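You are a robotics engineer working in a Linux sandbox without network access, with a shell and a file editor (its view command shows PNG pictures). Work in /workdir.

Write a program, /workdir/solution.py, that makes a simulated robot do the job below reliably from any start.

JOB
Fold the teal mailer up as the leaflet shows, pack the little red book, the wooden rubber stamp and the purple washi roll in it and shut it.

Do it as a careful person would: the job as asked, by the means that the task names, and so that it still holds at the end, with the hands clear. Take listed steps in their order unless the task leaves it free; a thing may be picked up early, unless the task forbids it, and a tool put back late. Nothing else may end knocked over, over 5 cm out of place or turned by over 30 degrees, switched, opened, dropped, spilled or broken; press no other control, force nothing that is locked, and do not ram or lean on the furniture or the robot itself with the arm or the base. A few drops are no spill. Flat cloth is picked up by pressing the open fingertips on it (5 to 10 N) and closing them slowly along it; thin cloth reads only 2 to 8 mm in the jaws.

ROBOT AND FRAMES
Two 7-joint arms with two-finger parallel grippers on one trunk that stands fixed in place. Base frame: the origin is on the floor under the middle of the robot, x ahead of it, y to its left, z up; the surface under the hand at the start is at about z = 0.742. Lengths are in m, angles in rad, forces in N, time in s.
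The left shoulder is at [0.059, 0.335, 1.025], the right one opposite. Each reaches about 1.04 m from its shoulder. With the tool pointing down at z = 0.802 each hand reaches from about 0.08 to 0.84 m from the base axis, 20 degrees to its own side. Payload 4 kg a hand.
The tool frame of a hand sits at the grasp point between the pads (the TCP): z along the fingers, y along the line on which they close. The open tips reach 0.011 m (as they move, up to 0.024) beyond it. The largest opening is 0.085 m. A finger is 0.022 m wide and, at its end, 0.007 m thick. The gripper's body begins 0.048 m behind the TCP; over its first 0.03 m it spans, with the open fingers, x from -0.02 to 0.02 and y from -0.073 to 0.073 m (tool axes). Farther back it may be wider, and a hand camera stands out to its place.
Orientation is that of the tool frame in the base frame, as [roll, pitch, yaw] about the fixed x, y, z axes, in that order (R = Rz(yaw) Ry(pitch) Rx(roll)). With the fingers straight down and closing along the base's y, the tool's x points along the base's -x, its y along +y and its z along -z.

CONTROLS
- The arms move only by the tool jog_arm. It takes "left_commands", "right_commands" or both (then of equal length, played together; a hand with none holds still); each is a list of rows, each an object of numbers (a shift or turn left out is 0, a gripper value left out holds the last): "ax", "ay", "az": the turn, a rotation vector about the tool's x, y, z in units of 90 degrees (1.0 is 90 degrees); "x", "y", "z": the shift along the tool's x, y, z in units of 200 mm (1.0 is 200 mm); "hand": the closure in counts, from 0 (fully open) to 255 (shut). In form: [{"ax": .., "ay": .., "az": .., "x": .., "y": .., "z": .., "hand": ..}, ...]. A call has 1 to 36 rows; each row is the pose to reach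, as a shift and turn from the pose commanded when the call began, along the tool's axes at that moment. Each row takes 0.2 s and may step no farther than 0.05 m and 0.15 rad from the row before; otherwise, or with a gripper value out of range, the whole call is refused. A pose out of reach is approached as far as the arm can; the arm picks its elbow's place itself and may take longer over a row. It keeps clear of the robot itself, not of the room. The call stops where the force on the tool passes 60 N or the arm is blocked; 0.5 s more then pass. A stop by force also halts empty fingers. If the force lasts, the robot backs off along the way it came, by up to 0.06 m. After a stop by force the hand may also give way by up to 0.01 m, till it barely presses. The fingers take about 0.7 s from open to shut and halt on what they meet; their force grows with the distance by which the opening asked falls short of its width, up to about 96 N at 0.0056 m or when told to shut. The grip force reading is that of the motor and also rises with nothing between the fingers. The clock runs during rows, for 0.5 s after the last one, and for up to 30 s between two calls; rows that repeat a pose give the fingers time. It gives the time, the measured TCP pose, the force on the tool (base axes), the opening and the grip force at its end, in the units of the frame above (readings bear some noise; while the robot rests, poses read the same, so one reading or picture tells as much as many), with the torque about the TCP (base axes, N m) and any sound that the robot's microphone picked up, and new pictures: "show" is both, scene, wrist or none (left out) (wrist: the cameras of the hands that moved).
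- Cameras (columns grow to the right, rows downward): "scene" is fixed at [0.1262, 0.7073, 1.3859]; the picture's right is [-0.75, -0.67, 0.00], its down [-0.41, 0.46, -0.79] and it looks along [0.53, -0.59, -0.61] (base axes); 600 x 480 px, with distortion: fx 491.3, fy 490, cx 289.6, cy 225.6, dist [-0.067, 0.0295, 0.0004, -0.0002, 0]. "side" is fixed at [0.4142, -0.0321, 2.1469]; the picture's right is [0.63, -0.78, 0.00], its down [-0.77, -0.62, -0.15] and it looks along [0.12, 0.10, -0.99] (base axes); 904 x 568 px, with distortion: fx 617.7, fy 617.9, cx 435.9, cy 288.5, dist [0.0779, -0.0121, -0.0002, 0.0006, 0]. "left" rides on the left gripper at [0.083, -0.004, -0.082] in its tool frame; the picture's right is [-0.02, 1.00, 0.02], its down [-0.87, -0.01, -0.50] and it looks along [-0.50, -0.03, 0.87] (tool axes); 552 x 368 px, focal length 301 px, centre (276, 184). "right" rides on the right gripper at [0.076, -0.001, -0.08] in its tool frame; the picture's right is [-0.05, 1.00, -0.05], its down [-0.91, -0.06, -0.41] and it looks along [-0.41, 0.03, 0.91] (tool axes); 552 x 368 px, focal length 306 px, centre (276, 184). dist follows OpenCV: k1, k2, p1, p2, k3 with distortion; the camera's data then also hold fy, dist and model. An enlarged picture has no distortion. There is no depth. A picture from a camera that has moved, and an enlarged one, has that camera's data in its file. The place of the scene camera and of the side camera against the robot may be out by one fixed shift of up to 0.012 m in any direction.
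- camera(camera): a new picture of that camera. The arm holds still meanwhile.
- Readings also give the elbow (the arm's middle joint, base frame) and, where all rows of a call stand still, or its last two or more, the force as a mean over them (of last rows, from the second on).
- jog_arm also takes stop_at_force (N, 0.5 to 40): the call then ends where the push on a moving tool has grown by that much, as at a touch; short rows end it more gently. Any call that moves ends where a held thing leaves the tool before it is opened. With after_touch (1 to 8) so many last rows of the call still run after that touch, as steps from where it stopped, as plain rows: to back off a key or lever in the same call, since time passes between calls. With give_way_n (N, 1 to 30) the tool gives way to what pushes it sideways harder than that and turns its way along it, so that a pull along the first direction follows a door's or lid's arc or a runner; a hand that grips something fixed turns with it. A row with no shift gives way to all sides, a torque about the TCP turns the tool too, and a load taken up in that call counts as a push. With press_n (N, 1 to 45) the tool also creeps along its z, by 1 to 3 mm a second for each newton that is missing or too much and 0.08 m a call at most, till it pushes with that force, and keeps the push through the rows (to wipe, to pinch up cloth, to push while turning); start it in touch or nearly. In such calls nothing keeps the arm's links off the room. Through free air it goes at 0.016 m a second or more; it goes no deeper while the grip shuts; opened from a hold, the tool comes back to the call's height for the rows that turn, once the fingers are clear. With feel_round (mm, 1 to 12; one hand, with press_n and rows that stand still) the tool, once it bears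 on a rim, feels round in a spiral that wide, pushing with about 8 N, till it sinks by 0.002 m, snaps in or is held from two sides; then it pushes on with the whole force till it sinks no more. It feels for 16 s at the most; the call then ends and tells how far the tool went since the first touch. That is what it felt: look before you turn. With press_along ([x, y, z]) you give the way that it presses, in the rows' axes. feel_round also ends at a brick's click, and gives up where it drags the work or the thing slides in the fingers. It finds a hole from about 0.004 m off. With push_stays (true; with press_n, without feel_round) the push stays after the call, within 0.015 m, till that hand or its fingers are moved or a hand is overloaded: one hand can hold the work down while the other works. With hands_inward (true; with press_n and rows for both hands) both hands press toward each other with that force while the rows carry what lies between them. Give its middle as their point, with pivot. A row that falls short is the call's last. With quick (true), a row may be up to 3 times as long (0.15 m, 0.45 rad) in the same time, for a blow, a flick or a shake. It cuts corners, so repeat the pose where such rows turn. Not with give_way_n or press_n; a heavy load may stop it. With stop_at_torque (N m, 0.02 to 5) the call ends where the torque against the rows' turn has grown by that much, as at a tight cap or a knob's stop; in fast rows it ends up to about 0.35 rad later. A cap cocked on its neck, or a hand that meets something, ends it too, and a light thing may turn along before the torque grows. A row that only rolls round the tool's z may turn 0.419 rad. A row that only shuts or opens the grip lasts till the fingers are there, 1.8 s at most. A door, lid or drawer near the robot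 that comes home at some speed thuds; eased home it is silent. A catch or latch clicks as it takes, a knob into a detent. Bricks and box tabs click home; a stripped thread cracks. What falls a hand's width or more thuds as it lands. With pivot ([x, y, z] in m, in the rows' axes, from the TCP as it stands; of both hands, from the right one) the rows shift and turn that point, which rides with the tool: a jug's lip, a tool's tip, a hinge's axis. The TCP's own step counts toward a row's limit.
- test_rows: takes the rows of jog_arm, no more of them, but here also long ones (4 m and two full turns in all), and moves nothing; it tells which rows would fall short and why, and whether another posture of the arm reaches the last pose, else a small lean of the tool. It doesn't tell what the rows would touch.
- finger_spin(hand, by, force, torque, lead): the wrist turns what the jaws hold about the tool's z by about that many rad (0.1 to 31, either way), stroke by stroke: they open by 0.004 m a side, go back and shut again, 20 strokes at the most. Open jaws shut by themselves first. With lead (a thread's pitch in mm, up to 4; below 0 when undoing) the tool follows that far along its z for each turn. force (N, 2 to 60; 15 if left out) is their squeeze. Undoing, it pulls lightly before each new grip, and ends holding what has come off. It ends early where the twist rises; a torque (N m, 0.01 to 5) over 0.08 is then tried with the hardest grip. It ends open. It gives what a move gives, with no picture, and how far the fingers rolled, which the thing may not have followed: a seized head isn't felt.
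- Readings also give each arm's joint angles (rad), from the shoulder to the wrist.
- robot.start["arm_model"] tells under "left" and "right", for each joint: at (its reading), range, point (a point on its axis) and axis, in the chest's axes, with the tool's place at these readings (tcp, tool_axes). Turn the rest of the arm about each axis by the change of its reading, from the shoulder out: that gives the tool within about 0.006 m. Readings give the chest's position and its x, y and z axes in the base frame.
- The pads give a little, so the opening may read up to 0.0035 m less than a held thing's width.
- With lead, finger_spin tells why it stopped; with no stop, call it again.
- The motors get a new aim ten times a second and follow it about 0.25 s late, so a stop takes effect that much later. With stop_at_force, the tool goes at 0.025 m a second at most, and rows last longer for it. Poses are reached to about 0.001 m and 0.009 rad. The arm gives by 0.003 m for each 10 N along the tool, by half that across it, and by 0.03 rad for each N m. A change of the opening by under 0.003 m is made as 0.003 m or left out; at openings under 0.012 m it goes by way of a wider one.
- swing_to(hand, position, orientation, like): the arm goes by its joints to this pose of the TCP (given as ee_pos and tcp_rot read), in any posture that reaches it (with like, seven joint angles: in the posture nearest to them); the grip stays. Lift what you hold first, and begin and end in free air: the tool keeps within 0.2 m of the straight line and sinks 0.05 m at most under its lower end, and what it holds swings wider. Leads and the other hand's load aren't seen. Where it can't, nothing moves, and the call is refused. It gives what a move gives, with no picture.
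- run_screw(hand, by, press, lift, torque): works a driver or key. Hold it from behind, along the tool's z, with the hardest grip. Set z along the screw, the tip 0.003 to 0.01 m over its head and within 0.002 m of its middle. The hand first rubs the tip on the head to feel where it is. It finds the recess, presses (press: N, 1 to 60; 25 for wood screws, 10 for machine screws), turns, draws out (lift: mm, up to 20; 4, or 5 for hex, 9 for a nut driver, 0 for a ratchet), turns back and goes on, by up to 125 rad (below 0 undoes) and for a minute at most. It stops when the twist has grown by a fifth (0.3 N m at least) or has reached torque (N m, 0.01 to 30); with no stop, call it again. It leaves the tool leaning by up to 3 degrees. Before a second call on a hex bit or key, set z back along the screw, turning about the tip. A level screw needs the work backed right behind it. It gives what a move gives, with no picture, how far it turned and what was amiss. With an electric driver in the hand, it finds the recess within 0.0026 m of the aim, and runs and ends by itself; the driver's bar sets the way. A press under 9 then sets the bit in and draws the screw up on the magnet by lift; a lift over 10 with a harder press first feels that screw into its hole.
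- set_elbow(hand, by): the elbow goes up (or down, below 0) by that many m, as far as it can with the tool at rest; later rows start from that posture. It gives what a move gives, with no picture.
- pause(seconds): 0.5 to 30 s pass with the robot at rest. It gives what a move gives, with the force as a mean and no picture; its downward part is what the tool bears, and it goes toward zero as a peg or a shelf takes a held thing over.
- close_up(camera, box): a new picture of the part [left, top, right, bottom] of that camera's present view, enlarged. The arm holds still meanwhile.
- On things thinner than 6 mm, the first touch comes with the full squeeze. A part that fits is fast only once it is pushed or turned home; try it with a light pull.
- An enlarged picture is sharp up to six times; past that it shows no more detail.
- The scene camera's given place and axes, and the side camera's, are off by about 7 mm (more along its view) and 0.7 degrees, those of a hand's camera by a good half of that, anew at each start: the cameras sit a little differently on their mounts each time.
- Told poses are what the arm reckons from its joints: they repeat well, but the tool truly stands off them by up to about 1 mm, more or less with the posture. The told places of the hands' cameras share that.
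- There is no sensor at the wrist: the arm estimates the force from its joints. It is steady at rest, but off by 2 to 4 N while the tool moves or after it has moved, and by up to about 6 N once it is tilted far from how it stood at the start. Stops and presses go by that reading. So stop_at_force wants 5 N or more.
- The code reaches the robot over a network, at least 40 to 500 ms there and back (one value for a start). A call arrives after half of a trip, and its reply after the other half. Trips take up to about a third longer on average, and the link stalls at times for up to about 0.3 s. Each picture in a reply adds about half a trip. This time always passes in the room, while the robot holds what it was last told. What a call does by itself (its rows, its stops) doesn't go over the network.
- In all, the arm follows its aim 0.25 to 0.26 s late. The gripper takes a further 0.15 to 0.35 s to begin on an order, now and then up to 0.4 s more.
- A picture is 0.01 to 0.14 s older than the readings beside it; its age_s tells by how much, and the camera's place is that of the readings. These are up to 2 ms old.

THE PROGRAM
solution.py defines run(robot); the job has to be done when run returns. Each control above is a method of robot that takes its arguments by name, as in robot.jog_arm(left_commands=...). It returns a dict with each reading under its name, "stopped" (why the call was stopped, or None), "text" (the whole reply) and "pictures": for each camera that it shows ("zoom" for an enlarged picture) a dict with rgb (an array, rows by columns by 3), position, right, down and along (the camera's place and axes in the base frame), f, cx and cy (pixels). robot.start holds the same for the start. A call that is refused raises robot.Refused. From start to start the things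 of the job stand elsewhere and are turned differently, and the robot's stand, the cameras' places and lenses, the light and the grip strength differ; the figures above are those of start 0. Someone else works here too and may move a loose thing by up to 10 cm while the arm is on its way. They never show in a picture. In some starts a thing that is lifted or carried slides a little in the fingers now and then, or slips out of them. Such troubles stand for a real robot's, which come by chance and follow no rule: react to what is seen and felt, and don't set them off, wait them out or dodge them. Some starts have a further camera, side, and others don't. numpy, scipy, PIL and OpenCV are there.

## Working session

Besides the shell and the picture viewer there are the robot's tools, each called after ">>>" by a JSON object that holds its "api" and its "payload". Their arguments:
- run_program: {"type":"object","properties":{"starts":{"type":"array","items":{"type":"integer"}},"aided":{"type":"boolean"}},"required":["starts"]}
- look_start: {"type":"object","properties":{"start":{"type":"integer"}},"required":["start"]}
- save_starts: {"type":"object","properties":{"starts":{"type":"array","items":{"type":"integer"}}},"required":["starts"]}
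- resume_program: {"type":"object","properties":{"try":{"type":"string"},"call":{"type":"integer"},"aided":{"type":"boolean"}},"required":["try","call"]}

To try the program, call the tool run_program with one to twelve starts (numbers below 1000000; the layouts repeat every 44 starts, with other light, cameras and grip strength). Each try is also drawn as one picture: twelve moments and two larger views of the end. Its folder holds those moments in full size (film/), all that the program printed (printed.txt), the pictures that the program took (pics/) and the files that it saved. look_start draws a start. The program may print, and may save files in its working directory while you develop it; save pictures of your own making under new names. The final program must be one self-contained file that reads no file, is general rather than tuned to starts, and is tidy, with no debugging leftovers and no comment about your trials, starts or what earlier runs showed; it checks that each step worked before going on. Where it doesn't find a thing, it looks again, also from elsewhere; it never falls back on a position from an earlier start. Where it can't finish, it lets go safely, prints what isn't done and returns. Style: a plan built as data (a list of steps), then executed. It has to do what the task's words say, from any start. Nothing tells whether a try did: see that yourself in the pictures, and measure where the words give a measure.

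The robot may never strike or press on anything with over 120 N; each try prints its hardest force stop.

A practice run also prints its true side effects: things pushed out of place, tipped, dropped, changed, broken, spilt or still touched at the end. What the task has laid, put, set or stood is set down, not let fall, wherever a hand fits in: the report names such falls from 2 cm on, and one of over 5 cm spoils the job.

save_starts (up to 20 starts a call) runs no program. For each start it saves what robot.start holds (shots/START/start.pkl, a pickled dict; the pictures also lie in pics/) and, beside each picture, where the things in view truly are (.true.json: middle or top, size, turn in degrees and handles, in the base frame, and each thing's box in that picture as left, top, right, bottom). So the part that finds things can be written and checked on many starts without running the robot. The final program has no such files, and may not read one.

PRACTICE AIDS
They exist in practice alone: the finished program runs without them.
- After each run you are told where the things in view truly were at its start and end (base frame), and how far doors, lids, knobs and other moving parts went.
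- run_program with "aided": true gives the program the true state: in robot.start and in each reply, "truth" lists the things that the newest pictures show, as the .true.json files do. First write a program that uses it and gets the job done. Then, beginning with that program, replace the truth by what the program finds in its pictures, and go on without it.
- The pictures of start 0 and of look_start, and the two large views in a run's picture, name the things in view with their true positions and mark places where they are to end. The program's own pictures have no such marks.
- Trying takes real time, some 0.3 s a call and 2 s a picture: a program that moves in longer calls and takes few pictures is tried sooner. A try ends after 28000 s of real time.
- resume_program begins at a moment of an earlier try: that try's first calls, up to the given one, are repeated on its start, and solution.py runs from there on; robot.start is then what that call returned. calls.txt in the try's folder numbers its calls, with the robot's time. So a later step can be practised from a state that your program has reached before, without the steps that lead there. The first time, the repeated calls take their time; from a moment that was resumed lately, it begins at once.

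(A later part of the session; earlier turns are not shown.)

```bash
cd /workdir; cat src/d_fold.py
```

```text
# ---------------------------------------------------------------- ways of handling card

def moved(pose, by):
    return pose._replace(tcp=pose.tcp + by)


def drawn_back(pose, by):
    return moved(pose, -by * pose.rotation[:, 2])


def travel(job, height=130, **goals):
    """Up, across and down to a pose, with one hand or both."""
    paths = {}
    for hand, goal in goals.items():
        now = job.hands.asked(hand)
        paths[hand] = [pose._replace(tcp=pose.tcp + Z * max(0, height - tips_of(pose)[2])) for pose in (now, goal)] + [goal]
    job.hands.go_freely(paths)


def travel_round(job, **goals):
    """Up, out to the hand's own side where it has room to turn, and in and down to a pose."""
    paths = {}
    for hand, goal in goals.items():
        raised = [pose._replace(tcp=pose.tcp + Z * max(0, 100 - tips_of(pose)[2])) for pose in (job.hands.asked(hand), goal)]
        aside = [pose._replace(tcp=pose.tcp + SIDE[hand] * Y * max(0, 230 - SIDE[hand] * (pose.tcp - 60 * pose.rotation[:, 2])[1]))
                 for pose in raised]
        paths[hand] = [raised[0], *aside, raised[1], goal]
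    job.hands.go_freely(paths)


def over(spot, rotation, width, height):
    """The pose with the lowest edge of the fingertips at this height over a spot."""
    lowest = HALF_FINGER * abs(rotation[2, 0]) + (width / 2 + TIP) * abs(rotation[2, 1])
    return tips_at((*spot, height + lowest), rotation, width)


def press(job, hand, force):
    """Lower a hand that is in touch, or nearly, till it bears down with this force."""
    for _ in range(6):
        missing = force - job.hands.force(hand)[2]
        if missing < 4:
            return
        job.hands.go(hand, job.hands.shifted(hand, -Z * min(8, 0.45 * missing)), step=4)


def hold_down(job, hand, force):
    """Press the fingertips, which stand a little over the card, down on it."""
    pose = job.hands.asked(hand)
    job.hands.go(hand, over(tips_of(pose)[:2], pose.rotation, pose.width, CARD - 0.4 * force), step=5)
    press(job, hand, force)
    job.look()


def let_go(job, hand, height=15):
    hands = job.hands
    sunk = hands.tips(hand)[2] - tips_of(hands.asked(hand))[2]
    hands.go(hand, hands.shifted(hand, Z * (sunk + height)), step=12)


def pad_at(point, toward, rotation, width):
    """The pose that puts the end of the pad which faces this way at the point."""
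    across = rotation[:, 1] * np.sign(rotation[:, 1] @ toward)
    return tips_at(point + across * width / 2, rotation, width)


class Edge(namedtuple("Edge", "panel spot inward rotation width")):
    """Where a pad takes a flat panel by a cut edge, and how the hand stands for it."""

    def pad(self, point):
        return pad_at(point, self.inward, self.rotation, self.width)

    def beside(self, gap, height):
        return self.pad(np.append(self.spot, height) - self.inward * gap)


def lift_by_edge(job, hand, edge, push, angle):
    """Press a pad against a cut edge, raise the panel by it and let it sink back as far as it will."""
    hands, inward = job.hands, edge.inward
    hands.go(hand, edge.beside(6, -0.8), edge.beside(3, -0.8), step=5)
    free, depth, given = hands.force(hand), -3.0, 0.0
    for _ in range(8):
        missing = push - (free - hands.force(hand)) @ inward
        if missing < 1 or given > 18:
            break
        press(job, OTHER[hand], 40)
        depth += np.clip(0.9 * missing, 2, 7)
        hands.go(hand, edge.beside(-depth, -0.8), step=3)
        given = depth + (hands.tips(hand) - tips_of(hands.asked(hand))) @ inward
    crease = job.mailer.crease(edge.panel, edge.spot)
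    crease = crease._replace(point=crease.point + inward * given)
    contact = np.append(edge.spot, -0.5) + inward * depth
    way = [(0, a) for a in spread(1, angle, 3)] + [(5, angle - 7), (15, angle - 17), (30, angle - 27)]
    hands.go(hand, *[edge.pad(crease.carry(contact - inward * away, a)) for away, a in way], step=15)


def start_crease(job, hand, edge, on_floor, push, angle, enough):
    """While the other hand holds the floor down, lift a flat panel till it stays far enough up for a finger to get behind it."""
    hands, other = job.hands, OTHER[hand]
    travel(job, 100, **{hand: edge.beside(8, 15), other: on_floor})
    hold_down(job, other, 40)
    place = job.mailer.origin.copy()
    for attempt in range(5):
        with suppress(Failed):
            lift_by_edge(job, hand, edge, push, angle + 4 * (attempt > 0))
        job.mailer.bend[edge.panel] = 2 * enough
        lifted = job.stands(edge.panel, enough, 70)
        slid = np.linalg.norm(job.mailer.origin - place) > 16
        if slid or hands.force(other)[2] < 20:
            let_go(job, other)
            hands.go_freely({other: [on_floor]})
            hold_down(job, other, 40)
            place = job.mailer.origin.copy()
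        if lifted:
            return
        push *= 0.7 if slid or push > 20 else 1.3
        travel(job, 100, **{hand: edge.beside(8, 15)})
    raise Failed(f"the {edge.panel} wall would not lift")


def against(crease, angle, radius, rotation):
    """The pose in which the shut fingertips bear on a panel's back."""
    ahead = crease.ahead(angle)
    stand_out = max(finger_stands_out(rotation, s * rotation[:, 1], ahead) for s in (1, -1))
    return tips_at(crease.back_face(angle, radius) - ahead * stand_out, rotation)


def behind_edge(crease, angle, radius, overlap):
    """Where a pad's end is that overlaps a rising panel's edge, and bears on its back once it is past upright."""
    if angle < 90:
        return crease.back_face(angle, radius) - overlap * Z
    return crease.back_face(angle, radius - overlap)


def crease_down(job, hand, pose_at, angle, last):
    """Press a wall over, slowly as the card yields, and keep it there till its crease has set."""
    hands = job.hands
    for _ in range(16):
        if np.linalg.norm(hands.force(hand)) < 32:
            angle = min(angle + 5, last)
        hands.go(hand, pose_at(angle), step=1.5, rest=2)
        if angle == last:
            break
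    hands.go(hand, pose_at(angle), rest=25)


def hold_front_wall(job, hand):
    """Take the mailer by its front wall, from the other hand if that holds it."""
    hands, other, s = job.hands, OTHER[hand], SIDE[hand]

    def astride(width):
        return tips_at((-59.7, 42 * s, 45), stance(90 * s, (-1, 25 * s)), width)

    ready = moved(astride(44), -5 * X)
    if job.holder:
        travel_round(job, **{hand: ready})
    else:
        hands.go(hand, moved(ready, (-70, 120 * s, 90)), moved(ready, (-40, 0, 60)), moved(ready, 40 * Z), ready)
    hands.go(hand, *map(astride, spread(40, 0.7, 5)), rest=4)
    if job.holder:
        hands.go(other, hands.shifted(other, width=30), rest=4)
    hands.go(hand, hands.shifted(hand, -4 * Z))
    job.holder = hand
    job.look()


def leave_front_wall(job):
    hands, hand = job.hands, job.holder
    hands.go(hand, hands.shifted(hand, 3 * Z), hands.shifted(hand, 3 * Z, 30), rest=4)
    hands.go(hand, hands.shifted(hand, 45 * Z), hands.shifted(hand, (-70, 0, 70)), hands.shifted(hand, (-70, 170 * SIDE[hand], 90)))
    job.holder = None


# ---------------------------------------------------------------- the folds

FACING = 20


def square_up(job):
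    """Push the flat blank by two corners till it faces the robot, within easy reach and clear of the tray."""
    hands, mailer = job.hands, job.mailer
    x, y, z = mailer.origin
    goal = np.array([max(425, min(x - 22, job.tray.middle[0] - 75)), max(np.clip(y, 210, 270), job.tray.left_edge + 295), z])
    for _ in range(3):
        start, yaw = mailer.origin.copy(), mailer.yaw
        if abs(FACING - yaw) < 3 and np.all(np.abs(goal - start) < (12, 20, 99)):
            return
        stages = [Mailer(start + (goal - start) * part, yaw + (FACING - yaw) * part) for part in spread(0, 1, 0.1)]
        ready, paths = {}, {}
        for hand, s in SIDE.items():
            inward = X * np.sign(stages[5].from_base(stages[6].to_base((0, 158 * s, 0)))[0])
            rotation = stance(0, 16 * inward[:2])
            pushing = over((-72 * inward[0], 159 * s), rotation, 0, -0.5)
            ready[hand] = moved(pushing, (-6 * inward[0], 5 * s, 15))
            path = [moved(ready[hand], -15 * Z)]
            path += [Pose(mailer.from_base(stage.to_base(pushing.tcp)), turn(Z, stage.yaw - yaw) @ rotation, 0) for stage in stages]
            paths[hand] = path + [moved(path[-1], 5 * (s * Y - inward) + up * Z) for up in (0, 50)]
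        travel(job, 60, **ready)
        hands.go_together(paths, step=12)
        mailer.origin, mailer.yaw = goal.copy(), FACING
        job.look(slid=10)
    if abs(FACING - mailer.yaw) > 8:
        raise Failed("the blank would not turn")


def raise_front(job):
    hands, mailer = job.hands, job.mailer
    edge = Edge("front", (-132, -30), X, stance(-90, (-7, 0)), 45)
    start_crease(job, "right", edge, over((42, 12), stance(90, (0, 32)), 0, 10), 17, 65, 14)
    crease, start = mailer.crease("front", edge.spot), mailer.bend["front"]

    def push(angle, away=0):
        part = np.interp(angle, (40, 100), (0, 1))
        tip = behind_edge(crease, angle, 70, 12) - X * away - Y * 12 * part
        return pad_at(tip, X, stance(-90, (-7, -17 * part)), edge.width)

    hands.go("right", push(start, 14), push(start, 3), *[push(a) for a in spread(start, 150, 6)], step=20)
    crease_down(job, "right", push, 150, 175)
    hands.go("right", *[push(a) for a in spread(165, 65, 10)])
    mailer.bend.update({"front": 92, "left front ear": -44, "right front ear": -44})
    job.check("front", 72, 110)


def straighten(job):
    """A slippery blank turns while its front wall is bent: turn it back by that wall."""
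    let_go(job, "left")
    if abs(job.mailer.yaw - FACING) > 3.5:
        job.hands.go("left", job.hands.shifted("left", (40, 60, 100)), job.hands.shifted("left", (60, 200, 120)))
        job.hands.go("right", job.hands.shifted("right", (-40, 0, 80)))
        job.look("front")
        hold_front_wall(job, "right")
        slide_mailer(job, *job.mailer.origin[:2], FACING, 0)
        leave_front_wall(job)


def raise_back(job):
    hands, mailer = job.hands, job.mailer
    inward = np.array([-cos(19), -sin(19), 0])
    edge = Edge("back", (234.5, 103), inward, stance(109, -7 * inward[:2]), 45)
    start_crease(job, "left", edge, over((-15, 5), stance(180, (-10, -15)), 0, 10), 12, 56, 5)
    crease, start = mailer.crease("back", edge.spot), mailer.bend["back"] + 0.6 * mailer.bend["lid"]

    def push(angle, away=0, up=0):
        part = np.interp(angle, (25, 70), (0, 1))
        tip = behind_edge(crease, angle, 172, 14) + (away, 0, up)
        return pad_at(tip, inward, stance(109 - 19 * part, (7, 2 + 23 * part)), edge.width)

    hands.go("left", push(start, 16), push(start, 4), *[push(a) for a in spread(start, 98, 4)], step=20, rest=12)
    hands.go("left", *[push(a) for a in spread(90, 56, 8)], push(56, 25, 30))
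    mailer.bend["back"] = 44
    job.check("back", 30, 70)


def overfold_back(job):
    hands, mailer = job.hands, job.mailer
    crease, start = mailer.crease("back", (0, 10)), mailer.bend["back"] + 0.7 * mailer.bend["lid"]

    def leaning(angle):
        return stance(90, (np.interp(angle, (40, 100, 130, 160), (-5, 20, 20, 0)), 10))

    def by_flap(angle, away=(0, 0, 0)):
        return tips_at(behind_edge(crease, angle, 251, 18) + BACKING * X + away, leaning(angle))

    def on_back(angle, radius):
        return against(crease, angle, radius, leaning(angle))

    let_go(job, "right")
    travel(job, 100, right=over((0, -172), stance(-90, (0, -30)), 70, 10), left=by_flap(start, (30, 110, -50)))
    hold_down(job, "right", 25)
    hands.go("left", by_flap(start, (30, 0, 0)), *[by_flap(a) for a in spread(start, 90, 6)],
             *[on_back(a, 233) for a in spread(96, 126, 6)], on_back(128, 140), on_back(128, 60))
    crease_down(job, "left", lambda angle: on_back(angle, 60), 135, 180)
    hands.go("left", *[on_back(a, 60) for a in spread(165, 125, 10)], on_back(120, 140), *[on_back(a, 233) for a in spread(116, 68, 8)],
             moved(on_back(68, 233), 210 * Y))
    mailer.bend.update({"front": 85, "back": 98, "lid": -6, "left back ear": -45, "right back ear": -45})
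    let_go(job, "right")
    job.check("back", 70, 118, "lid", "left back ear", "right back ear")


def slide_mailer(job, x, y, yaw, from_tray):
    """Slide the mailer by its front wall to where both arms have room at its sides."""
    hands, mailer = job.hands, job.mailer
    held = hands.asked(job.holder)
    hands.go(job.holder, moved(held, 4 * Z))
    mailer.origin[:2], mailer.yaw = (x, max(y, job.tray.left_edge + from_tray)), yaw
    hands.go(job.holder, moved(held, 4 * Z), moved(held, 4 * Z), held, step=12)
    job.look()


def at_ear(hand, wall, angle, radius=44):
    """The pose in which the side of the shut fingers bears on an ear, low down."""
    s, outward = SIDE[hand], PANELS[wall].out
    crease = Crease(59 * outward + 95 * s * Y + 27 * Z, s * Y, -outward)
    lean = np.interp(angle, (0, 120), (-12, -10) if wall == "back" else (14, 5))
    return against(crease, angle, radius, stance(12 * s, (lean, 54 * s)))


def fold_ear(job, hand, wall):
    """Sweep an ear round till it lies against its wall, so that it springs back to square."""
    hands, name = job.hands, f"{hand} {wall} ear"
    way = [(0, 85), (-34, 88), (-50, 68), (-40, 50), *[(a, np.interp(a, (-30, 120), (47, 40))) for a in spread(-30, 176, 8)]]
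    back = [*[(a, 40) for a in spread(166, 76, 10)], (30, 90)]
    for _ in range(2):
        hands.go(hand, *[at_ear(hand, wall, *place) for place in way], step=20, rest=22)
        hands.go(hand, *[at_ear(hand, wall, *place) for place in back])
        job.mailer.bend[name] = 97
        if job.stands(name, 60, 130):
            return
    raise Failed(f"the {name} would not stay in")


def fold_ears(job, hand):
    outside = at_ear(hand, "back", 15, 100)
    travel_round(job, **{hand: outside})
    job.look()
    if job.mailer.bend["back"] > 85:
        inside = [tips_at((x, 84 * SIDE[hand], 42), outside.rotation) for x in (15, 54, 30)]
        job.hands.go(hand, *inside, outside, step=20)
        job.mailer.bend["back"] = 83
        job.look()
    fold_ear(job, hand, "back")
    fold_ear(job, hand, "front")


def square_back_wall(job, hand):
    """Folding its ears leaves the back wall leaning out: push it upright again by a wing of the lid."""
    s = SIDE[hand]

    def push(angle):
        return pad_at(job.mailer.bent(back=angle).spot(hand + " wing", (208, 132 * s, 0)), -X, stance(90 * s, (0, 35 * s)), 45)

    travel_round(job, **{hand: moved(push(68), 60 * s * Y)})
    job.look()
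    job.hands.go(hand, *[push(a) for a in spread(68, 89, 3)], rest=2)
    job.hands.go(hand, push(82), moved(push(82), 60 * s * Y))
    job.mailer.bend["back"] = 89
    job.check("back", 78, 100)


def behind_side_wall(mailer, hand, angle):
    """The pose in which the back of the inner finger bears on the free edge of a rising side wall."""
    s = SIDE[hand]
    rotation = stance(0, (0, s * np.interp(angle, (45, 75), (38, 20))))
    edge = mailer.crease(hand + " outer", (-20, 0)).back_face(angle, 153)
    overlap = np.interp(angle, (40, 80), (25, 18))
    tip = edge + overlap * rotation[:, 2] - s * BACKING * rotation[:, 1]
    return pad_at(tip, s * Y, rotation, np.interp(angle, (25, 70), (0, 75)))


def raise_side(job, hand):
    """Tip the mailer by its front wall, so that a finger gets under the side wall, and swing the wall up."""
    hands, mailer, s = job.hands, job.mailer, SIDE[hand]
    far_edge, under = Crease(-98.2 * s * Y, s * Y, Z), behind_side_wall(mailer, hand, 12.5)
    beside = moved(under, 25 * s * Y)
    travel_round(job, **{hand: moved(beside, 25 * Z)})
    for angle in (7, 10, 13):
        job.look()
        held = hands.asked(job.holder)
        level, tipped = (Pose(far_edge.carry(held.tcp + 4 * Z, a), turn(X, s * a) @ held.rotation, held.width) for a in (0, angle))
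        hands.go_together({job.holder: [level, tipped], hand: [moved(beside, 25 * Z), beside, beside, under]}, step=8)
        caught = s * (hands.tips(hand) - tips_of(under))[1] > 3
        if caught:
            hands.go(hand, beside, step=8)
        hands.go(job.holder, level, held, step=4)
        if not caught:
            break
    else:
        raise Failed(f"the finger does not get under the {hand} wall")
    hands.go(hand, *[behind_side_wall(mailer, hand, a) for a in spread(15, 90, 4)])
    mailer.bend.update({hand + " outer": 85, hand + " top": 6, hand + " inner": 6})
    job.check(hand + " outer", 55, 115)


def roll_side(job, hand):
    """Bend the inner wall over with one finger, pinch it to the outer wall and press its tabs home."""
    hands, mailer, s = job.hands, job.mailer, SIDE[hand]

    def roll(angle):
        inner = Crease(np.array([-20, s * np.interp(angle, (0, 120), (98.2, 91.6)), np.interp(angle, (60, 140), (79, 75.5))]), Z, -s * Y)
        lean = np.interp(angle, (90, 150), (20, -7))
        rotation = stance(0, (np.interp(angle, (0, 80), (0, -8)), lean * s))
        ahead = inner.ahead(angle)
        tip = inner.back_face(angle, 61) - ahead * finger_stands_out(rotation, s * rotation[:, 1], ahead)
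        return pad_at(tip, s * Y, rotation, (100 - s * tip[1]) / cos(lean) - 37 * sin(min(lean, 0)) if angle > 80 else 75)

    pinch = tips_at((-20, 97 * s, 21), stance(0, (-8, -7 * s)), 10)
    guide = pad_at((-10, 92.5 * s, 19), s * Y, stance(0, (-20, 0)), 13.5)
    home, rolled = hands.clicks + 2, {hand + " top": 90, hand + " inner": 90}
    hands.go(hand, *map(roll, spread(10, 90, 8)), *map(roll, spread(94, 144, 4)), step=20)
    for force in (22, 32, 42):
        hands.go(hand, *map(roll, spread(147, 180, 3)), pinch, rest=5)
        job.lock({"front": 90, **{f"{hand} {part}": 90 for part in ("outer", "front ear", "back ear")},
                  hand + " top": 73, hand + " inner": 107})
        job.look()
        hands.go(hand, pinch._replace(width=guide.width), rest=3)
        hands.go(hand, guide, moved(guide, -12 * Z), step=2)
        press(job, hand, force)
        hands.go(hand, hands.asked(hand), rest=4)
        hands.go(hand, guide, guide._replace(width=35), rest=4)
        if hands.clicks >= home:
            break
    hands.go(hand, hands.shifted(hand, 70 * Z), tips_at((-40, 240 * s, 120), stance(0, (0, 15 * s))), step=25)
    mailer.bend.update(rolled)
    if hands.clicks < home:
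        job.check(hand + " inner", 75, 120)
    job.lock(rolled)
    job.look()
```

```bash
cd /workdir; cat src/z_plan.py; cat dev/b2; cat dev/final; ls dev
```

```text
# ---------------------------------------------------------------- the plan

TABLE = 742.0
USUAL_JOINTS = (-0.3, 0.5, -0.8, 1.5, 0.4, 1.4, 2.5)


class Job:
    """The robot and all that it knows of the work."""

    def __init__(self, robot):
        self.robot = robot
        self.mailer = Mailer((0, 0, TABLE))
        self.hands = Hands(robot, self.mailer)
        self.eyes = Eyes(robot, self.hands)
        self.things, self.tray, self.covered = {}, None, 0.0
        self.holder, self.locked = None, set()

    def lock(self, bends):
        """These creases are now held at these angles."""
        self.mailer.bend.update(bends)
        self.locked |= bends.keys()

    def look(self, *worked, slid=None):
        return self.eyes.look(worked, slid or (1.5 if self.holder else 4), self.locked)

    def stands(self, name, least, most, *others):
        """Whether a crease is seen to be bent within these bounds, after work on it and maybe on others."""
        self.look(name, *others)
        return least <= self.mailer.bend[name] <= most

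    def check(self, name, least, most, *others):
        if not self.stands(name, least, most, *others):
            raise Failed(f"the {name} panel stands at {self.mailer.bend[name]:.0f} degrees")


def stand_ready(job):
    """Bring an arm that starts in an odd posture to the usual one."""
    hands = job.hands
    for hand in SIDE:
        if np.abs(np.subtract(hands.reading[hand + "_joint angles"], USUAL_JOINTS)).max() > 1.4:
            hands.swing(hand, hands.asked(hand)._replace(rotation=stance(0)), USUAL_JOINTS[:6] + (-0.5,))


def find_mailer(job):
    """Find the flat blank in the first pictures, or else with the left hand's camera from above."""
    mailer, tracker, views = job.mailer, job.eyes.tracker, list(job.eyes.first.values())
    for viewpoint in [(560, 280), (560, 100), None]:
        match, found, view = max(((*find_blank(view, TABLE), view) for view in views), key=lambda result: result[0])
        if match > 0.55:
            break
        if viewpoint is None:
            raise Failed("the blank is nowhere to be seen")
        travel(job, 330, left=over(viewpoint, stance(0), OPEN, 330))
        views = [job.eyes.view("left"), job.eyes.view("scene")]
    mailer.origin, mailer.yaw = found.origin, found.yaw
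    tracker.fit([view], (6, 4, 3, 2, 1.5))
    tracker.fit([other for other in views if other is not view], (14, 12, 9, 6, 4, 3, 2, 1.5))


def find_things(job):
    """Find the things. They lie in a row, which shows where their tray is and which way it runs."""
    for name in LOOKS:
        if not spot_thing(job, name, job.eyes.first["right"], (520, -170), 280):
            seek(job, name)
    row = np.array([thing.top[:2] for thing in job.things.values()])
    middle = row.mean(axis=0)
    job.tray = Tray(middle, bearing(np.linalg.svd(row - middle)[2][0]), max(middle[1] + 60, row[:, 1].max() + 35))


def survey(job):
    """See the blank from two sides with each hand, which shows how the cameras sit, and feel the table's height."""
    hands, mailer = job.hands, job.mailer
    for x, camera, height in [(-30, 140, 190), (60, -20, 90)]:
        places = {hand: over((x, 145 * s - 40), stance(-s * camera - mailer.yaw), OPEN, height) for hand, s in SIDE.items()}
        travel(job, height, **{hand: hands.within_reach(hand, place) for hand, place in places.items()})
        if job.look(slid=0.1) < 0.7:
            raise Failed("the blank does not look as it should")
    hands.go_together({hand: [over((35 * s, 120 * s - 50), places[hand].rotation, 0, height) for height in (50, 16)]
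                       for hand, s in SIDE.items()}, step=25, rest=3)
    hands.go_together({hand: [hands.shifted(hand, -17 * Z)] for hand in SIDE}, step=4)
    for hand in SIDE:
        press(job, hand, 13)
    felt = np.mean([hands.tips(hand)[2] for hand in SIDE]) - CARD
    hands.go_together({hand: [hands.shifted(hand, 60 * Z)] for hand in SIDE}, step=20)
    job.eyes.tracker.felt_table(mailer.origin[2] + felt)


Step = namedtuple("Step", "what action arguments", defaults=[()])

PLAN = [
    Step("bring the arms to their usual posture", stand_ready),
    Step("find the blank", find_mailer),
    Step("find the things to pack", find_things),
    Step("measure where the blank lies", survey),
    Step("turn the blank to face the robot", square_up),
    Step("raise the front wall", raise_front),
    Step("set the blank straight again", straighten),
    Step("raise the back wall", raise_back),
    Step("crease the back wall", overfold_back),
    Step("take hold of the front wall", hold_front_wall, ["right"]),
    Step("draw the mailer out", slide_mailer, [500, 230, 10, 305]),
    Step("fold the left ears in", fold_ears, ["left"]),
    Step("change hands", hold_front_wall, ["left"]),
    Step("fold the right ears in", fold_ears, ["right"]),
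    Step("set the back wall upright", square_back_wall, ["right"]),
    Step("raise the right outer wall", raise_side, ["right"]),
    Step("roll the right inner wall in", roll_side, ["right"]),
    Step("change hands", hold_front_wall, ["right"]),
    Step("raise the left outer wall", raise_side, ["left"]),
    Step("roll the left inner wall in", roll_side, ["left"]),
    Step("draw the box to the tray", slide_mailer, [490, 200, 0, 235]),
    Step("let go of the front wall", leave_front_wall),
    Step("pack the book", pack, ["book"]),
    Step("pack the stamp", pack, ["stamp"]),
    Step("pack the washi roll", pack_under_lid, ["roll"]),
    Step("take hold of the lid", hold_flap, ["left"]),
    Step("fold the right wing in", fold_wing, ["right"]),
    Step("change hands", hold_flap, ["right"]),
    Step("fold the left wing in", fold_wing, ["left"]),
    Step("fold the tuck flap in", fold_flap),
    Step("change hands", take_ridge),
    Step("tuck the flap in", tuck_flap_in),
    Step("press the lid home", press_lid_home),
]


def let_go_safely(job, hand):
    """Set down whatever a hand carries, open its fingers and draw it clear."""
    hands = job.hands
    hands.take_aim_from_reading(hand)
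    if hand == "right" and holds(job) and hands.width(hand) > 12:
        hands.go(hand, hands.shifted(hand, -hands.tips(hand)[2] * Z), step=5, stop_at_force=7)
    opened = hands.shifted(hand, width=min(OPEN, hands.width(hand) + 10))
    hands.go(hand, opened, rest=5)
    hands.go(hand, drawn_back(opened, 80), moved(drawn_back(opened, 80), 60 * Z), step=5, stop_at_force=25)


def run(robot):
    job = Job(robot)
    for index, step in enumerate(PLAN):
        try:
            step.action(job, *step.arguments)
        except (Failed, robot.Refused) as trouble:
            print(f"Could not {step.what}: {trouble}.")
            print("Not done: " + "; ".join(left.what for left in PLAN[index:]) + ".")
            for hand in sorted(SIDE, key=lambda hand: hand == job.holder):
                with suppress(Failed, robot.Refused):
                    let_go_safely(job, hand)
            return
    print("The mailer is folded, packed and shut.")
#!/usr/bin/env python3
# dev/b2 [last] | dev/b2 RUN first [last]
import sys,glob,base64,pickle,py_compile,os
os.chdir('/workdir'); a=sys.argv[1:]; state=''; first=0; last=99
if len(a)==1: last=int(a[0])
if len(a)>=2:
    r=a[0].split(':'); d=glob.glob(f'runs/{int(r[0]):03d}_start'+(r[1] if len(r)>1 else '*'))[0]; first=int(a[1]); last=int(a[2]) if len(a)>2 else 99
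    raw=open(glob.glob(f'{d}/**/state_{first:02d}.pkl',recursive=True)[0],'rb').read(); state=base64.b64encode(raw).decode()
    print('resume',os.path.basename(d),'call',pickle.loads(raw)['calls'])
s='\n'.join(open(f).read().rstrip('\n')+'\n' for f in sorted(glob.glob('src/*.py')))
open('solution.py','w').write(s+f'\nDEV_STATE={state!r}\nDEV_FIRST={first}\nDEV_LAST={last}\nDEV_SIDE={"SIDE" in os.environ}\n'+open('dev/harness.py').read()); py_compile.compile('solution.py',doraise=True)
#!/usr/bin/env python3
import glob,os,py_compile,ast,re,collections
os.chdir('/workdir')
s='\n'.join(open(f).read().rstrip('\n')+'\n' for f in sorted(glob.glob('src/*.py')))
open('solution.py','w').write(s); py_compile.compile('solution.py',doraise=True)
t=ast.parse(s)
words=collections.Counter(re.findall(r'\w+',s))
for n in ast.walk(t):
    if isinstance(n,(ast.FunctionDef,ast.ClassDef)) and words[n.name]<2: print('unused def',n.name)
    if isinstance(n,ast.FunctionDef):
        st={x.id for x in ast.walk(n) if isinstance(x,ast.Name) and isinstance(x.ctx,ast.Store)}|{a.arg for a in n.args.args}
        ld={x.id for x in ast.walk(n) if isinstance(x,ast.Name) and isinstance(x.ctx,ast.Load)}
        if st-ld-{'_','self'}: print('unused local',n.name,st-ld-{'_','self'})
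for n in t.body:
    if isinstance(n,ast.Assign):
        for x in ast.walk(n):
            if isinstance(x,ast.Name) and isinstance(x.ctx,ast.Store) and words[x.id]<2: print('unused global',x.id)
print(len(s.splitlines()),'lines', max(map(len,s.splitlines())),'max width', sum(len(l)>140 for l in s.splitlines()),'over 140')
at
b
b2
d4
data.py
dry.py
e1.py
e2.py
e3.py
ed.py
final
final_046.py
final_051.py
find.py
harness.py
l
last
lib.py
mont.py
n
peek.py
rect.py
s
t1.py
t2.py
t3.py
t4.py
t5.py
t6.py
trays.py
tt
v
x1.py
```

```bash
cd /workdir; cat src/b_see.py
```

```text
# ---------------------------------------------------------------- seeing the mailer

CAMERAS = ("left", "right", "scene", "side")


def unit(vectors):
    return vectors / np.maximum(np.linalg.norm(vectors, axis=-1, keepdims=True), 1e-9)


def ramp(values, low, high):
    return np.clip((values - low) / (high - low), 0, 1)


def teal(colours):
    red, green, blue = np.moveaxis(colours, -1, 0)
    return ramp((np.minimum(green, blue) - red) / (np.maximum(green, blue) + 12), 0.12, 0.26)


class View:
    """A picture, the place that it was taken from, and balls that cover the robot as it stood then."""

    def __init__(self, camera, picture, arms):
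        self.camera, self.arms = camera, arms
        self.focal, self.centre = picture["f"], np.array([picture["cx"], picture["cy"]]) - 0.5
        self.told_place = self.place = np.array(picture["position"]) * 1000
        self.told_axes = self.axes = np.array([picture[axis] for axis in ("right", "down", "along")])
        rgb = np.ascontiguousarray(picture["rgb"], np.float32)
        if picture.get("dist") is not None:
            lens, plain = (np.array([[self.focal, 0, self.centre[0]], [0, f, self.centre[1]], [0, 0, 1]])
                           for f in (picture["fy"], self.focal))
            rgb = cv2.undistort(rgb, lens, np.array(picture["dist"], float), None, plain)
        self.rgb = cv2.GaussianBlur(rgb, (0, 0), 0.7)
        self.size = np.array(rgb.shape[1::-1])

    def correct(self, error):
        """Allow for the shift and turn by which the camera sits off its told place."""
        self.place = self.told_place + error[:3] @ self.told_axes
        self.axes = turn(error[3:]).T @ self.told_axes

    def pixels(self, points):
        seen = (points - self.place) @ self.axes.T
        return np.where(seen[..., 2:] > 10, self.focal * seen[..., :2] / np.maximum(seen[..., 2:], 10) + self.centre, -99)

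    def shows(self, points):
        pixels = self.pixels(points)
        return np.all((pixels > 2) & (pixels < self.size - 3), axis=-1)

    def blocked(self, points):
        """Whether the robot may be in the way of each line of sight."""
        centres, sights = self.arms[:, :3] - self.place, points - self.place
        along = unit(sights) @ centres.T
        abreast = np.clip(along, 0, np.linalg.norm(sights, axis=1, keepdims=True))
        gap = np.sum(centres ** 2, axis=1) - self.arms[:, 3] ** 2
        return np.any((gap > 0) & (gap - 2 * abreast * along + abreast ** 2 < 0), axis=1)

    def card_evidence(self):
        """Far points all over the picture, and for each how much speaks for card on the way there."""
        pixels = np.stack(np.meshgrid(*[np.arange(8, size - 4, 18) for size in self.size]), axis=-1).reshape(-1, 2)
        points = self.place + 900 * np.column_stack([(pixels - self.centre) / self.focal, np.ones(len(pixels))]) @ self.axes
        evidence = teal(self.colours(points[None])[0]) - 0.5
        return points, evidence * ((evidence > 0) | ~self.blocked(points))

    def colours(self, points):
        """The colours at a two-way array of points."""
        pixels = np.clip(self.pixels(points), -9, 9999).astype(np.float32)
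        return cv2.remap(self.rgb, pixels, None, cv2.INTER_LINEAR, borderMode=cv2.BORDER_REPLICATE)


def level_grid(middle, reach, step):
    """Points of a level square; x grows with the column and y with the row."""
    across = np.arange(-reach, reach + step / 2, step)
    return np.asarray(middle, float) + across[None, :, None] * X + across[:, None, None] * Y


def find_blank(view, height):
    """Match the flat blank's outline against the teal on the table. Gives the match, 0 to 1, and the mailer."""
    step, grid = 5.0, level_grid((520, 200, height), 800, 5.0)
    evidence = ((teal(view.colours(grid)) - 0.3) * view.shows(grid)).astype(np.float32)
    best = 0, None
    for yaw in range(-180, 180, 3):
        shape = np.zeros((141, 141), np.float32)
        for panel in PANELS.values():
            cv2.fillPoly(shape, [np.int32((panel.outline @ turn(Z, yaw)[:2, :2].T / step + 70) * 16)], 1, shift=4)
        pattern = 2 * shape - cv2.dilate(shape, np.ones((13, 13)))
        _, match, _, (column, row) = cv2.minMaxLoc(cv2.filter2D(evidence, -1, pattern / np.abs(pattern).sum() * 2,
                                                                borderType=cv2.BORDER_CONSTANT))
        if match > best[0]:
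            best = match, Mailer(grid[row, column], yaw)
    return best


def trace_blank():
    """Points all round each panel, the way out at each, whether it is on a cut edge, and a map of the flat blank."""
    chart = np.full((1400, 1400), -1, np.int16)
    rims = []
    for index, panel in enumerate(PANELS.values()):
        cv2.fillPoly(chart, [np.int32(np.round(2 * panel.outline + 700))], index)
        sense = np.sign(cv2.contourArea(panel.outline.astype(np.float32), True))
        for a, b in zip(panel.outline, np.roll(panel.outline, -1, axis=0)):
            count = int(np.linalg.norm(b - a) / 4.5)
            rims += [(index, *(a + (b - a) * (k + 0.5) / count), CARD / 2, *np.cross([*unit(b - a), 0], sense * Z)) for k in range(count)]
    panel, point, out = np.hsplit(np.array(rims), [1, 4])
    column, row = np.int32(2 * (point + 1.5 * out) + 700).T[:2]
    plain = np.abs(point[:, 1]) < 250
    return panel[plain, 0].astype(int), point[plain], out[plain], chart[row, column][plain] < 0, chart


RIM_PANEL, RIM_POINT, RIM_OUT, RIM_CUT, CHART = trace_blank()
CREASES = list(PANELS)


def hangs_on(name, crease):
    return name is not None and (name == crease or hangs_on(PANELS[name].parent, crease))


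CARRIES = np.array([[hangs_on(name, crease) for name in PANELS] for crease in PANELS])


class Solid:
    """The mailer's panels, placed in the robot's frame."""

    def __init__(self, mailer):
        placed = mailer.placements().values()
        self.origin = mailer.origin
        self.rotations = np.array([mailer.axes @ rotation for rotation, _ in placed])
        self.shifts = mailer.to_base([shift for _, shift in placed])

    def first_hit(self, eye, points):
        """How far each line of sight runs till it meets card."""
        rays = np.einsum("nj,pjk->pnk", unit(points - eye), self.rotations)
        starts = np.einsum("pj,pjk->pk", eye - self.shifts, self.rotations)[:, None]
        reach = (CARD / 2 - starts[..., 2]) / np.where(np.abs(rays[..., 2]) < 1e-6, 1e-6, rays[..., 2])
        cells = np.clip(2 * (starts + reach[..., None] * rays) + 700.5, 0, 1399).astype(int)
        hit = (CHART[cells[..., 1], cells[..., 0]] == np.arange(len(PANELS))[:, None]) & (reach > 0)
        return np.where(hit, reach, np.inf).min(axis=0)

    def overlap(self, views, evidence):
        return sum(np.isfinite(self.first_hit(view.place, points)) @ weight for view, (points, weight) in zip(views, evidence))

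    def edges(self, view, chosen=slice(None)):
        """Those rim points at which the teal should end in a view: their panels, places and the ways across the edge."""
        panel = RIM_PANEL[chosen]
        rotations = self.rotations[panel]
        points, out = (np.einsum("njk,nk->nj", rotations, flat[chosen]) for flat in (RIM_POINT, RIM_OUT))
        points += self.shifts[panel]
        face = rotations[:, :, 2] * np.sign(np.sum(rotations[:, :, 2] * (view.place - points), axis=1, keepdims=True))
        points += CARD / 2 * face
        distance, ray = np.linalg.norm(points - view.place, axis=1), unit(points - view.place)
        facing, cut_facing = -np.sum(face * ray, axis=1), -np.sum(out * ray, axis=1)
        across = unit(out * facing[:, None] - face * cut_facing[:, None])
        inside, near, beyond = self.first_hit(view.place, np.vstack([points + by * across for by in (-1.5, 2, 5)])).reshape(3, -1)
        cut_shows = (RIM_CUT[chosen] & (CARD * cut_facing > np.maximum(1.5, 2 * distance / view.focal))
                     & (near > distance) & (beyond > distance - 15))
        good = (view.shows(points + 4 * across) & view.shows(points - 4 * across) & ~view.blocked(points)
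                & (facing > 0.15) & (np.hypot(facing, cut_facing) > 0.4) & (distance > 40)
                & (inside > distance - 12) & (cut_shows | np.isinf(near) & np.isinf(beyond)))
        return panel[good], points[good], across[good]

    def leverage(self, view, panel, points, across):
        """How far edge points move across their edges for a change of each entry in the tracker's state."""
        def moment(about):
            return np.radians(np.cross(points - about, across))

        bends = [moment(rotation @ part.hinge + shift) @ rotation @ np.cross(part.out, Z) * carried[panel]
                 for part, rotation, shift, carried in zip(PANELS.values(), self.rotations, self.shifts, CARRIES)]
        camera = -np.hstack([across @ view.axes.T, moment(view.place) @ view.axes.T])
        return np.column_stack([across, moment(self.origin)[:, 2], *bends, *[camera * (name == view.camera) for name in CAMERAS]])


def edge_offsets(view, points, across, reach):
    """How far out from each point the teal ends in the picture; not a number where it does not end within reach."""
    if not len(points):
        return np.zeros(0)
    along = np.arange(-np.ceil(np.max(reach)) - 3, np.ceil(np.max(reach)) + 3.1, 0.5)
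    colours = view.colours(points[:, None] + along[:, None] * across[:, None])
    card, along = teal(colours), along[5:-5]
    drop = np.minimum(card[:, :-10], card[:, 2:-8]) - np.minimum(card[:, 8:-2], card[:, 10:])
    slope = np.linalg.norm(colours[:, 6:-4] - colours[:, 4:-6], axis=2)
    crossing = (card[:, 4:-6] > 0.5) & (card[:, 5:-5] <= 0.5) & (drop > 0.6)
    nearest = along[np.where(crossing, np.abs(along), np.inf).argmin(axis=1)]
    blur = np.maximum(0.7, 1.5 * np.linalg.norm(points - view.place, axis=1, keepdims=True) / view.focal)
    weight = slope ** 3 * np.exp(-0.5 * ((along - nearest[:, None]) / blur) ** 2) + 1e-9
    offsets = weight @ along / weight.sum(axis=1)
    return np.where(crossing.any(axis=1) & (np.abs(offsets) < reach), offsets, np.nan)


class Tracker:
    """A Kalman filter on the mailer's edges for its place and turn, its creases, and how each camera really sits."""

    BENDS = slice(4, 4 + len(PANELS))

    def __init__(self, mailer):
        self.mailer = mailer
        self.errors = np.zeros((len(CAMERAS), 6))
        on_hand, fixed = [4, 4, 9, 0.45, 0.45, 0.45], [10, 10, 18, 0.8, 0.8, 0.8]
        self.covariance = np.diag(np.square([30, 30, 8, 3] + [0.0] * len(PANELS) + 2 * on_hand + 2 * fixed))

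    def state(self):
        return np.r_[self.mailer.origin, self.mailer.yaw, list(self.mailer.bend.values()), self.errors.ravel()]

    def adopt(self, state, views):
        self.mailer.origin, self.mailer.yaw = state[:3].copy(), state[3]
        self.mailer.bend.update(zip(PANELS, state[self.BENDS]))
        self.errors = state[self.BENDS.stop:].reshape(-1, 6)
        for view in views:
            view.correct(self.errors[CAMERAS.index(view.camera)])

    def may_have_slid(self, by):
        self.covariance[:4, :4] += np.diag(np.square([by, by, 0, by / 3]))

    def may_have_bent(self, name, by):
        index = 4 + CREASES.index(name)
        self.covariance[index] = self.covariance[:, index] = 0
        self.covariance[index, index] = by ** 2

    def firm_rims(self):
        """The rim points that hang on no crease whose angle is still to be found."""
        return ~CARRIES[np.diag(self.covariance)[self.BENDS] > 36].any(axis=0)[RIM_PANEL]

    def felt_table(self, height):
        gain = self.covariance[2] / (self.covariance[2, 2] + 0.1)
        self.adopt(self.state() + gain * (height - self.mailer.origin[2]), [])
        self.covariance -= np.outer(gain, self.covariance[2])

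    def search_place(self, views):
        """Find the mailer again, by the area that it covers, after it has slid far."""
        evidence, state = [view.card_evidence() for view in views], self.state()

        def misfit(change):
            self.mailer.origin, self.mailer.yaw = state[:3] + (*change[:2], 0), state[3] + change[2] / 3
            return np.linalg.norm(change) / 10 - Solid(self.mailer).overlap(views, evidence)

        tries = [minimize(misfit, np.zeros(3), method="Nelder-Mead", options=dict(initial_simplex=np.eye(4, 3) * by, xatol=1, fatol=1))
                 for by in (40, -40)]
        misfit(min(tries, key=lambda found: found.fun).x)
        self.may_have_slid(10)

    def search_bend(self, views, name):
        """Try a crease at all angles and keep the one that shows best, unless nothing shows at any."""
        self.may_have_bent(name, 3)
        chosen, evidence = CARRIES[CREASES.index(name)][RIM_PANEL] & self.firm_rims(), [view.card_evidence() for view in views]
        expected, scores, overlaps = self.mailer.bend[name], [], []
        angles = np.r_[expected, np.arange(min(-50 if "ear" in name else 0, expected - 25), expected + 25, 2.5)]
        for angle in angles:
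            solid = Solid(self.mailer.bent(**{name: angle}))
            offsets = np.concatenate([edge_offsets(view, *solid.edges(view, chosen)[1:], 4) for view in views])
            scores.append(np.sum(np.nan_to_num(1 - (offsets / 3.5) ** 2, nan=-0.3)))
            overlaps.append(solid.overlap(views, evidence))
        surprise = ramp(np.abs(angles - expected), 0, 30)
        merit = scores * (1 - surprise / 2) - 8 * np.sqrt(surprise) + np.minimum(0, np.subtract(overlaps, max(overlaps)) + 8)
        self.mailer.bend[name] = angles[np.argmax(merit)]

    def fit(self, views, tolerances, trial=False):
        """Draw the estimate to the edges in the views. Tells what share of the edges then lies where it should."""
        prior, chosen = self.state(), self.firm_rims()
        for tolerance in tolerances:
            solid, information, pull, found = Solid(self.mailer), 0 * self.covariance, 0 * prior, []
            for view in views:
                panel, points, across = solid.edges(view, chosen)
                offsets = edge_offsets(view, points, across, 2.5 * tolerance)
                seen = np.isfinite(offsets)
                leverage = solid.leverage(view, panel[seen], points[seen], across[seen])
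                weight = 1 / (1 + (offsets[seen] / tolerance) ** 2) ** 2 / (2 + seen.sum() / 40)
                information += leverage.T * weight @ leverage
                pull += leverage.T * weight @ (offsets[seen] + leverage @ (self.state() - prior))
                found.extend(seen)
            covariance = np.linalg.solve(np.eye(len(prior)) + self.covariance @ information, self.covariance)
            self.adopt(prior + covariance @ pull, views)
        if not trial:
            self.covariance = (covariance + covariance.T) / 2
        return (sum(found) + 10) / (len(found) + 10)

    def follow(self, views, worked):
        """Bring the estimate up to date after work on these creases."""
        for name in worked:
            self.may_have_bent(name, 10)
        before = self.state()
        if self.fit(views, (5, 4, 3, 2), trial=True) < 0.6:
            self.adopt(before, views)
            self.search_place(views)
            before = self.state()
            self.fit(views, (5, 4, 3, 2), trial=True)
        for name in worked:
            self.search_bend(views, name)
            before[4 + CREASES.index(name)] = self.mailer.bend[name]
        self.adopt(before, views)
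        return self.fit(views, (5, 4, 3, 2, 1.5, 1, 1))


def arm_shape(hand, pose, elbow):
    """Balls that cover an arm and its hand, as rows of centre and radius."""
    half, end = pose.width / 2, tip_reach(pose.width)
    pairs = [(0, half + 5, end - 7, 15), (0, half + 6, end - 20, 15), (0, half + 7, end - 33, 16), (0, half + 17, end - 46, 24),
             (0, half / 2 + 44, -52, 24), (0, 58, -75, 26), (0, half / 2 + 10, -52, 26), (58, 22, -146, 34)]
    balls = [(x, s * y, z, radius) for x, y, z, radius in pairs for s in (1, -1)]
    balls += [(0, 0, z, 50) for z in range(-100, -340, -35)] + [(83, 0, -92, 28), (-42, 0, -98, 28)]
    balls = [(*(pose.tcp + pose.rotation @ ball[:3]), ball[3]) for ball in np.array(balls)]
    for joint in (SHOULDER[hand], pose.tcp - WRIST * pose.rotation[:, 2]):
        balls += [(*centre, 56) for centre in np.linspace(joint, elbow, 11)]
    return np.array(balls)


class Eyes:
    """Takes pictures and keeps track of the mailer in them."""

    def __init__(self, robot, hands):
        self.robot, self.hands, self.mailer = robot, hands, hands.mailer
        self.tracker = Tracker(self.mailer)
        self.first = {camera: self.view(camera, picture) for camera, picture in robot.start["pictures"].items() if camera in CAMERAS}

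    def arms(self):
        return np.vstack([arm_shape(hand, self.hands.read_pose(hand), np.array(self.hands.reading[hand + "_elbow"]) * 1000)
                          for hand in SIDE])

    def view(self, camera, picture=None):
        view = View(camera, picture or self.hands.heard(self.robot.camera(camera=camera))["pictures"][camera], self.arms())
        view.correct(self.tracker.errors[CAMERAS.index(camera)])
        return view

    def close_ups(self):
        """An enlarged picture of the mailer from the fixed camera that sees most of it, if one sees enough."""
        solid, seen = Solid(self.mailer), {}
        for camera in self.first.keys() - SIDE.keys():
            view = self.first[camera]
            view.arms = self.arms()
            view.correct(self.tracker.errors[CAMERAS.index(camera)])
            seen[view] = view.pixels(solid.edges(view)[1])
        view = max(seen, key=lambda view: len(seen[view]))
        if len(seen[view]) < 20:
            return []
        half = view.size * min(0.5, np.max((np.ptp(seen[view], axis=0) / 2 + 25) / view.size))
        middle = np.clip((seen[view].min(axis=0) + seen[view].max(axis=0)) / 2, half, view.size - half)
        box = [int(value) for value in (*(middle - half), *(middle + half))]
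        return [self.view(view.camera, self.hands.heard(self.robot.close_up(camera=view.camera, box=box))["pictures"]["zoom"])]

    def look(self, worked, slid, locked):
        """Bring the estimate up to date, with a second look if the first fits badly. Tells how well it fits, 0 to 1."""
        for _ in range(2):
            self.tracker.may_have_slid(slid)
            for name in PANELS:
                raised = any(abs(self.mailer.bend[crease]) > 5 for crease in PANELS if hangs_on(name, crease))
                self.tracker.may_have_bent(name, 2.5 if raised and name not in locked else 0)
            share = self.tracker.follow(self.close_ups() + [self.view(hand) for hand in SIDE], worked)
            if share > 0.55:
                break
        return share
```

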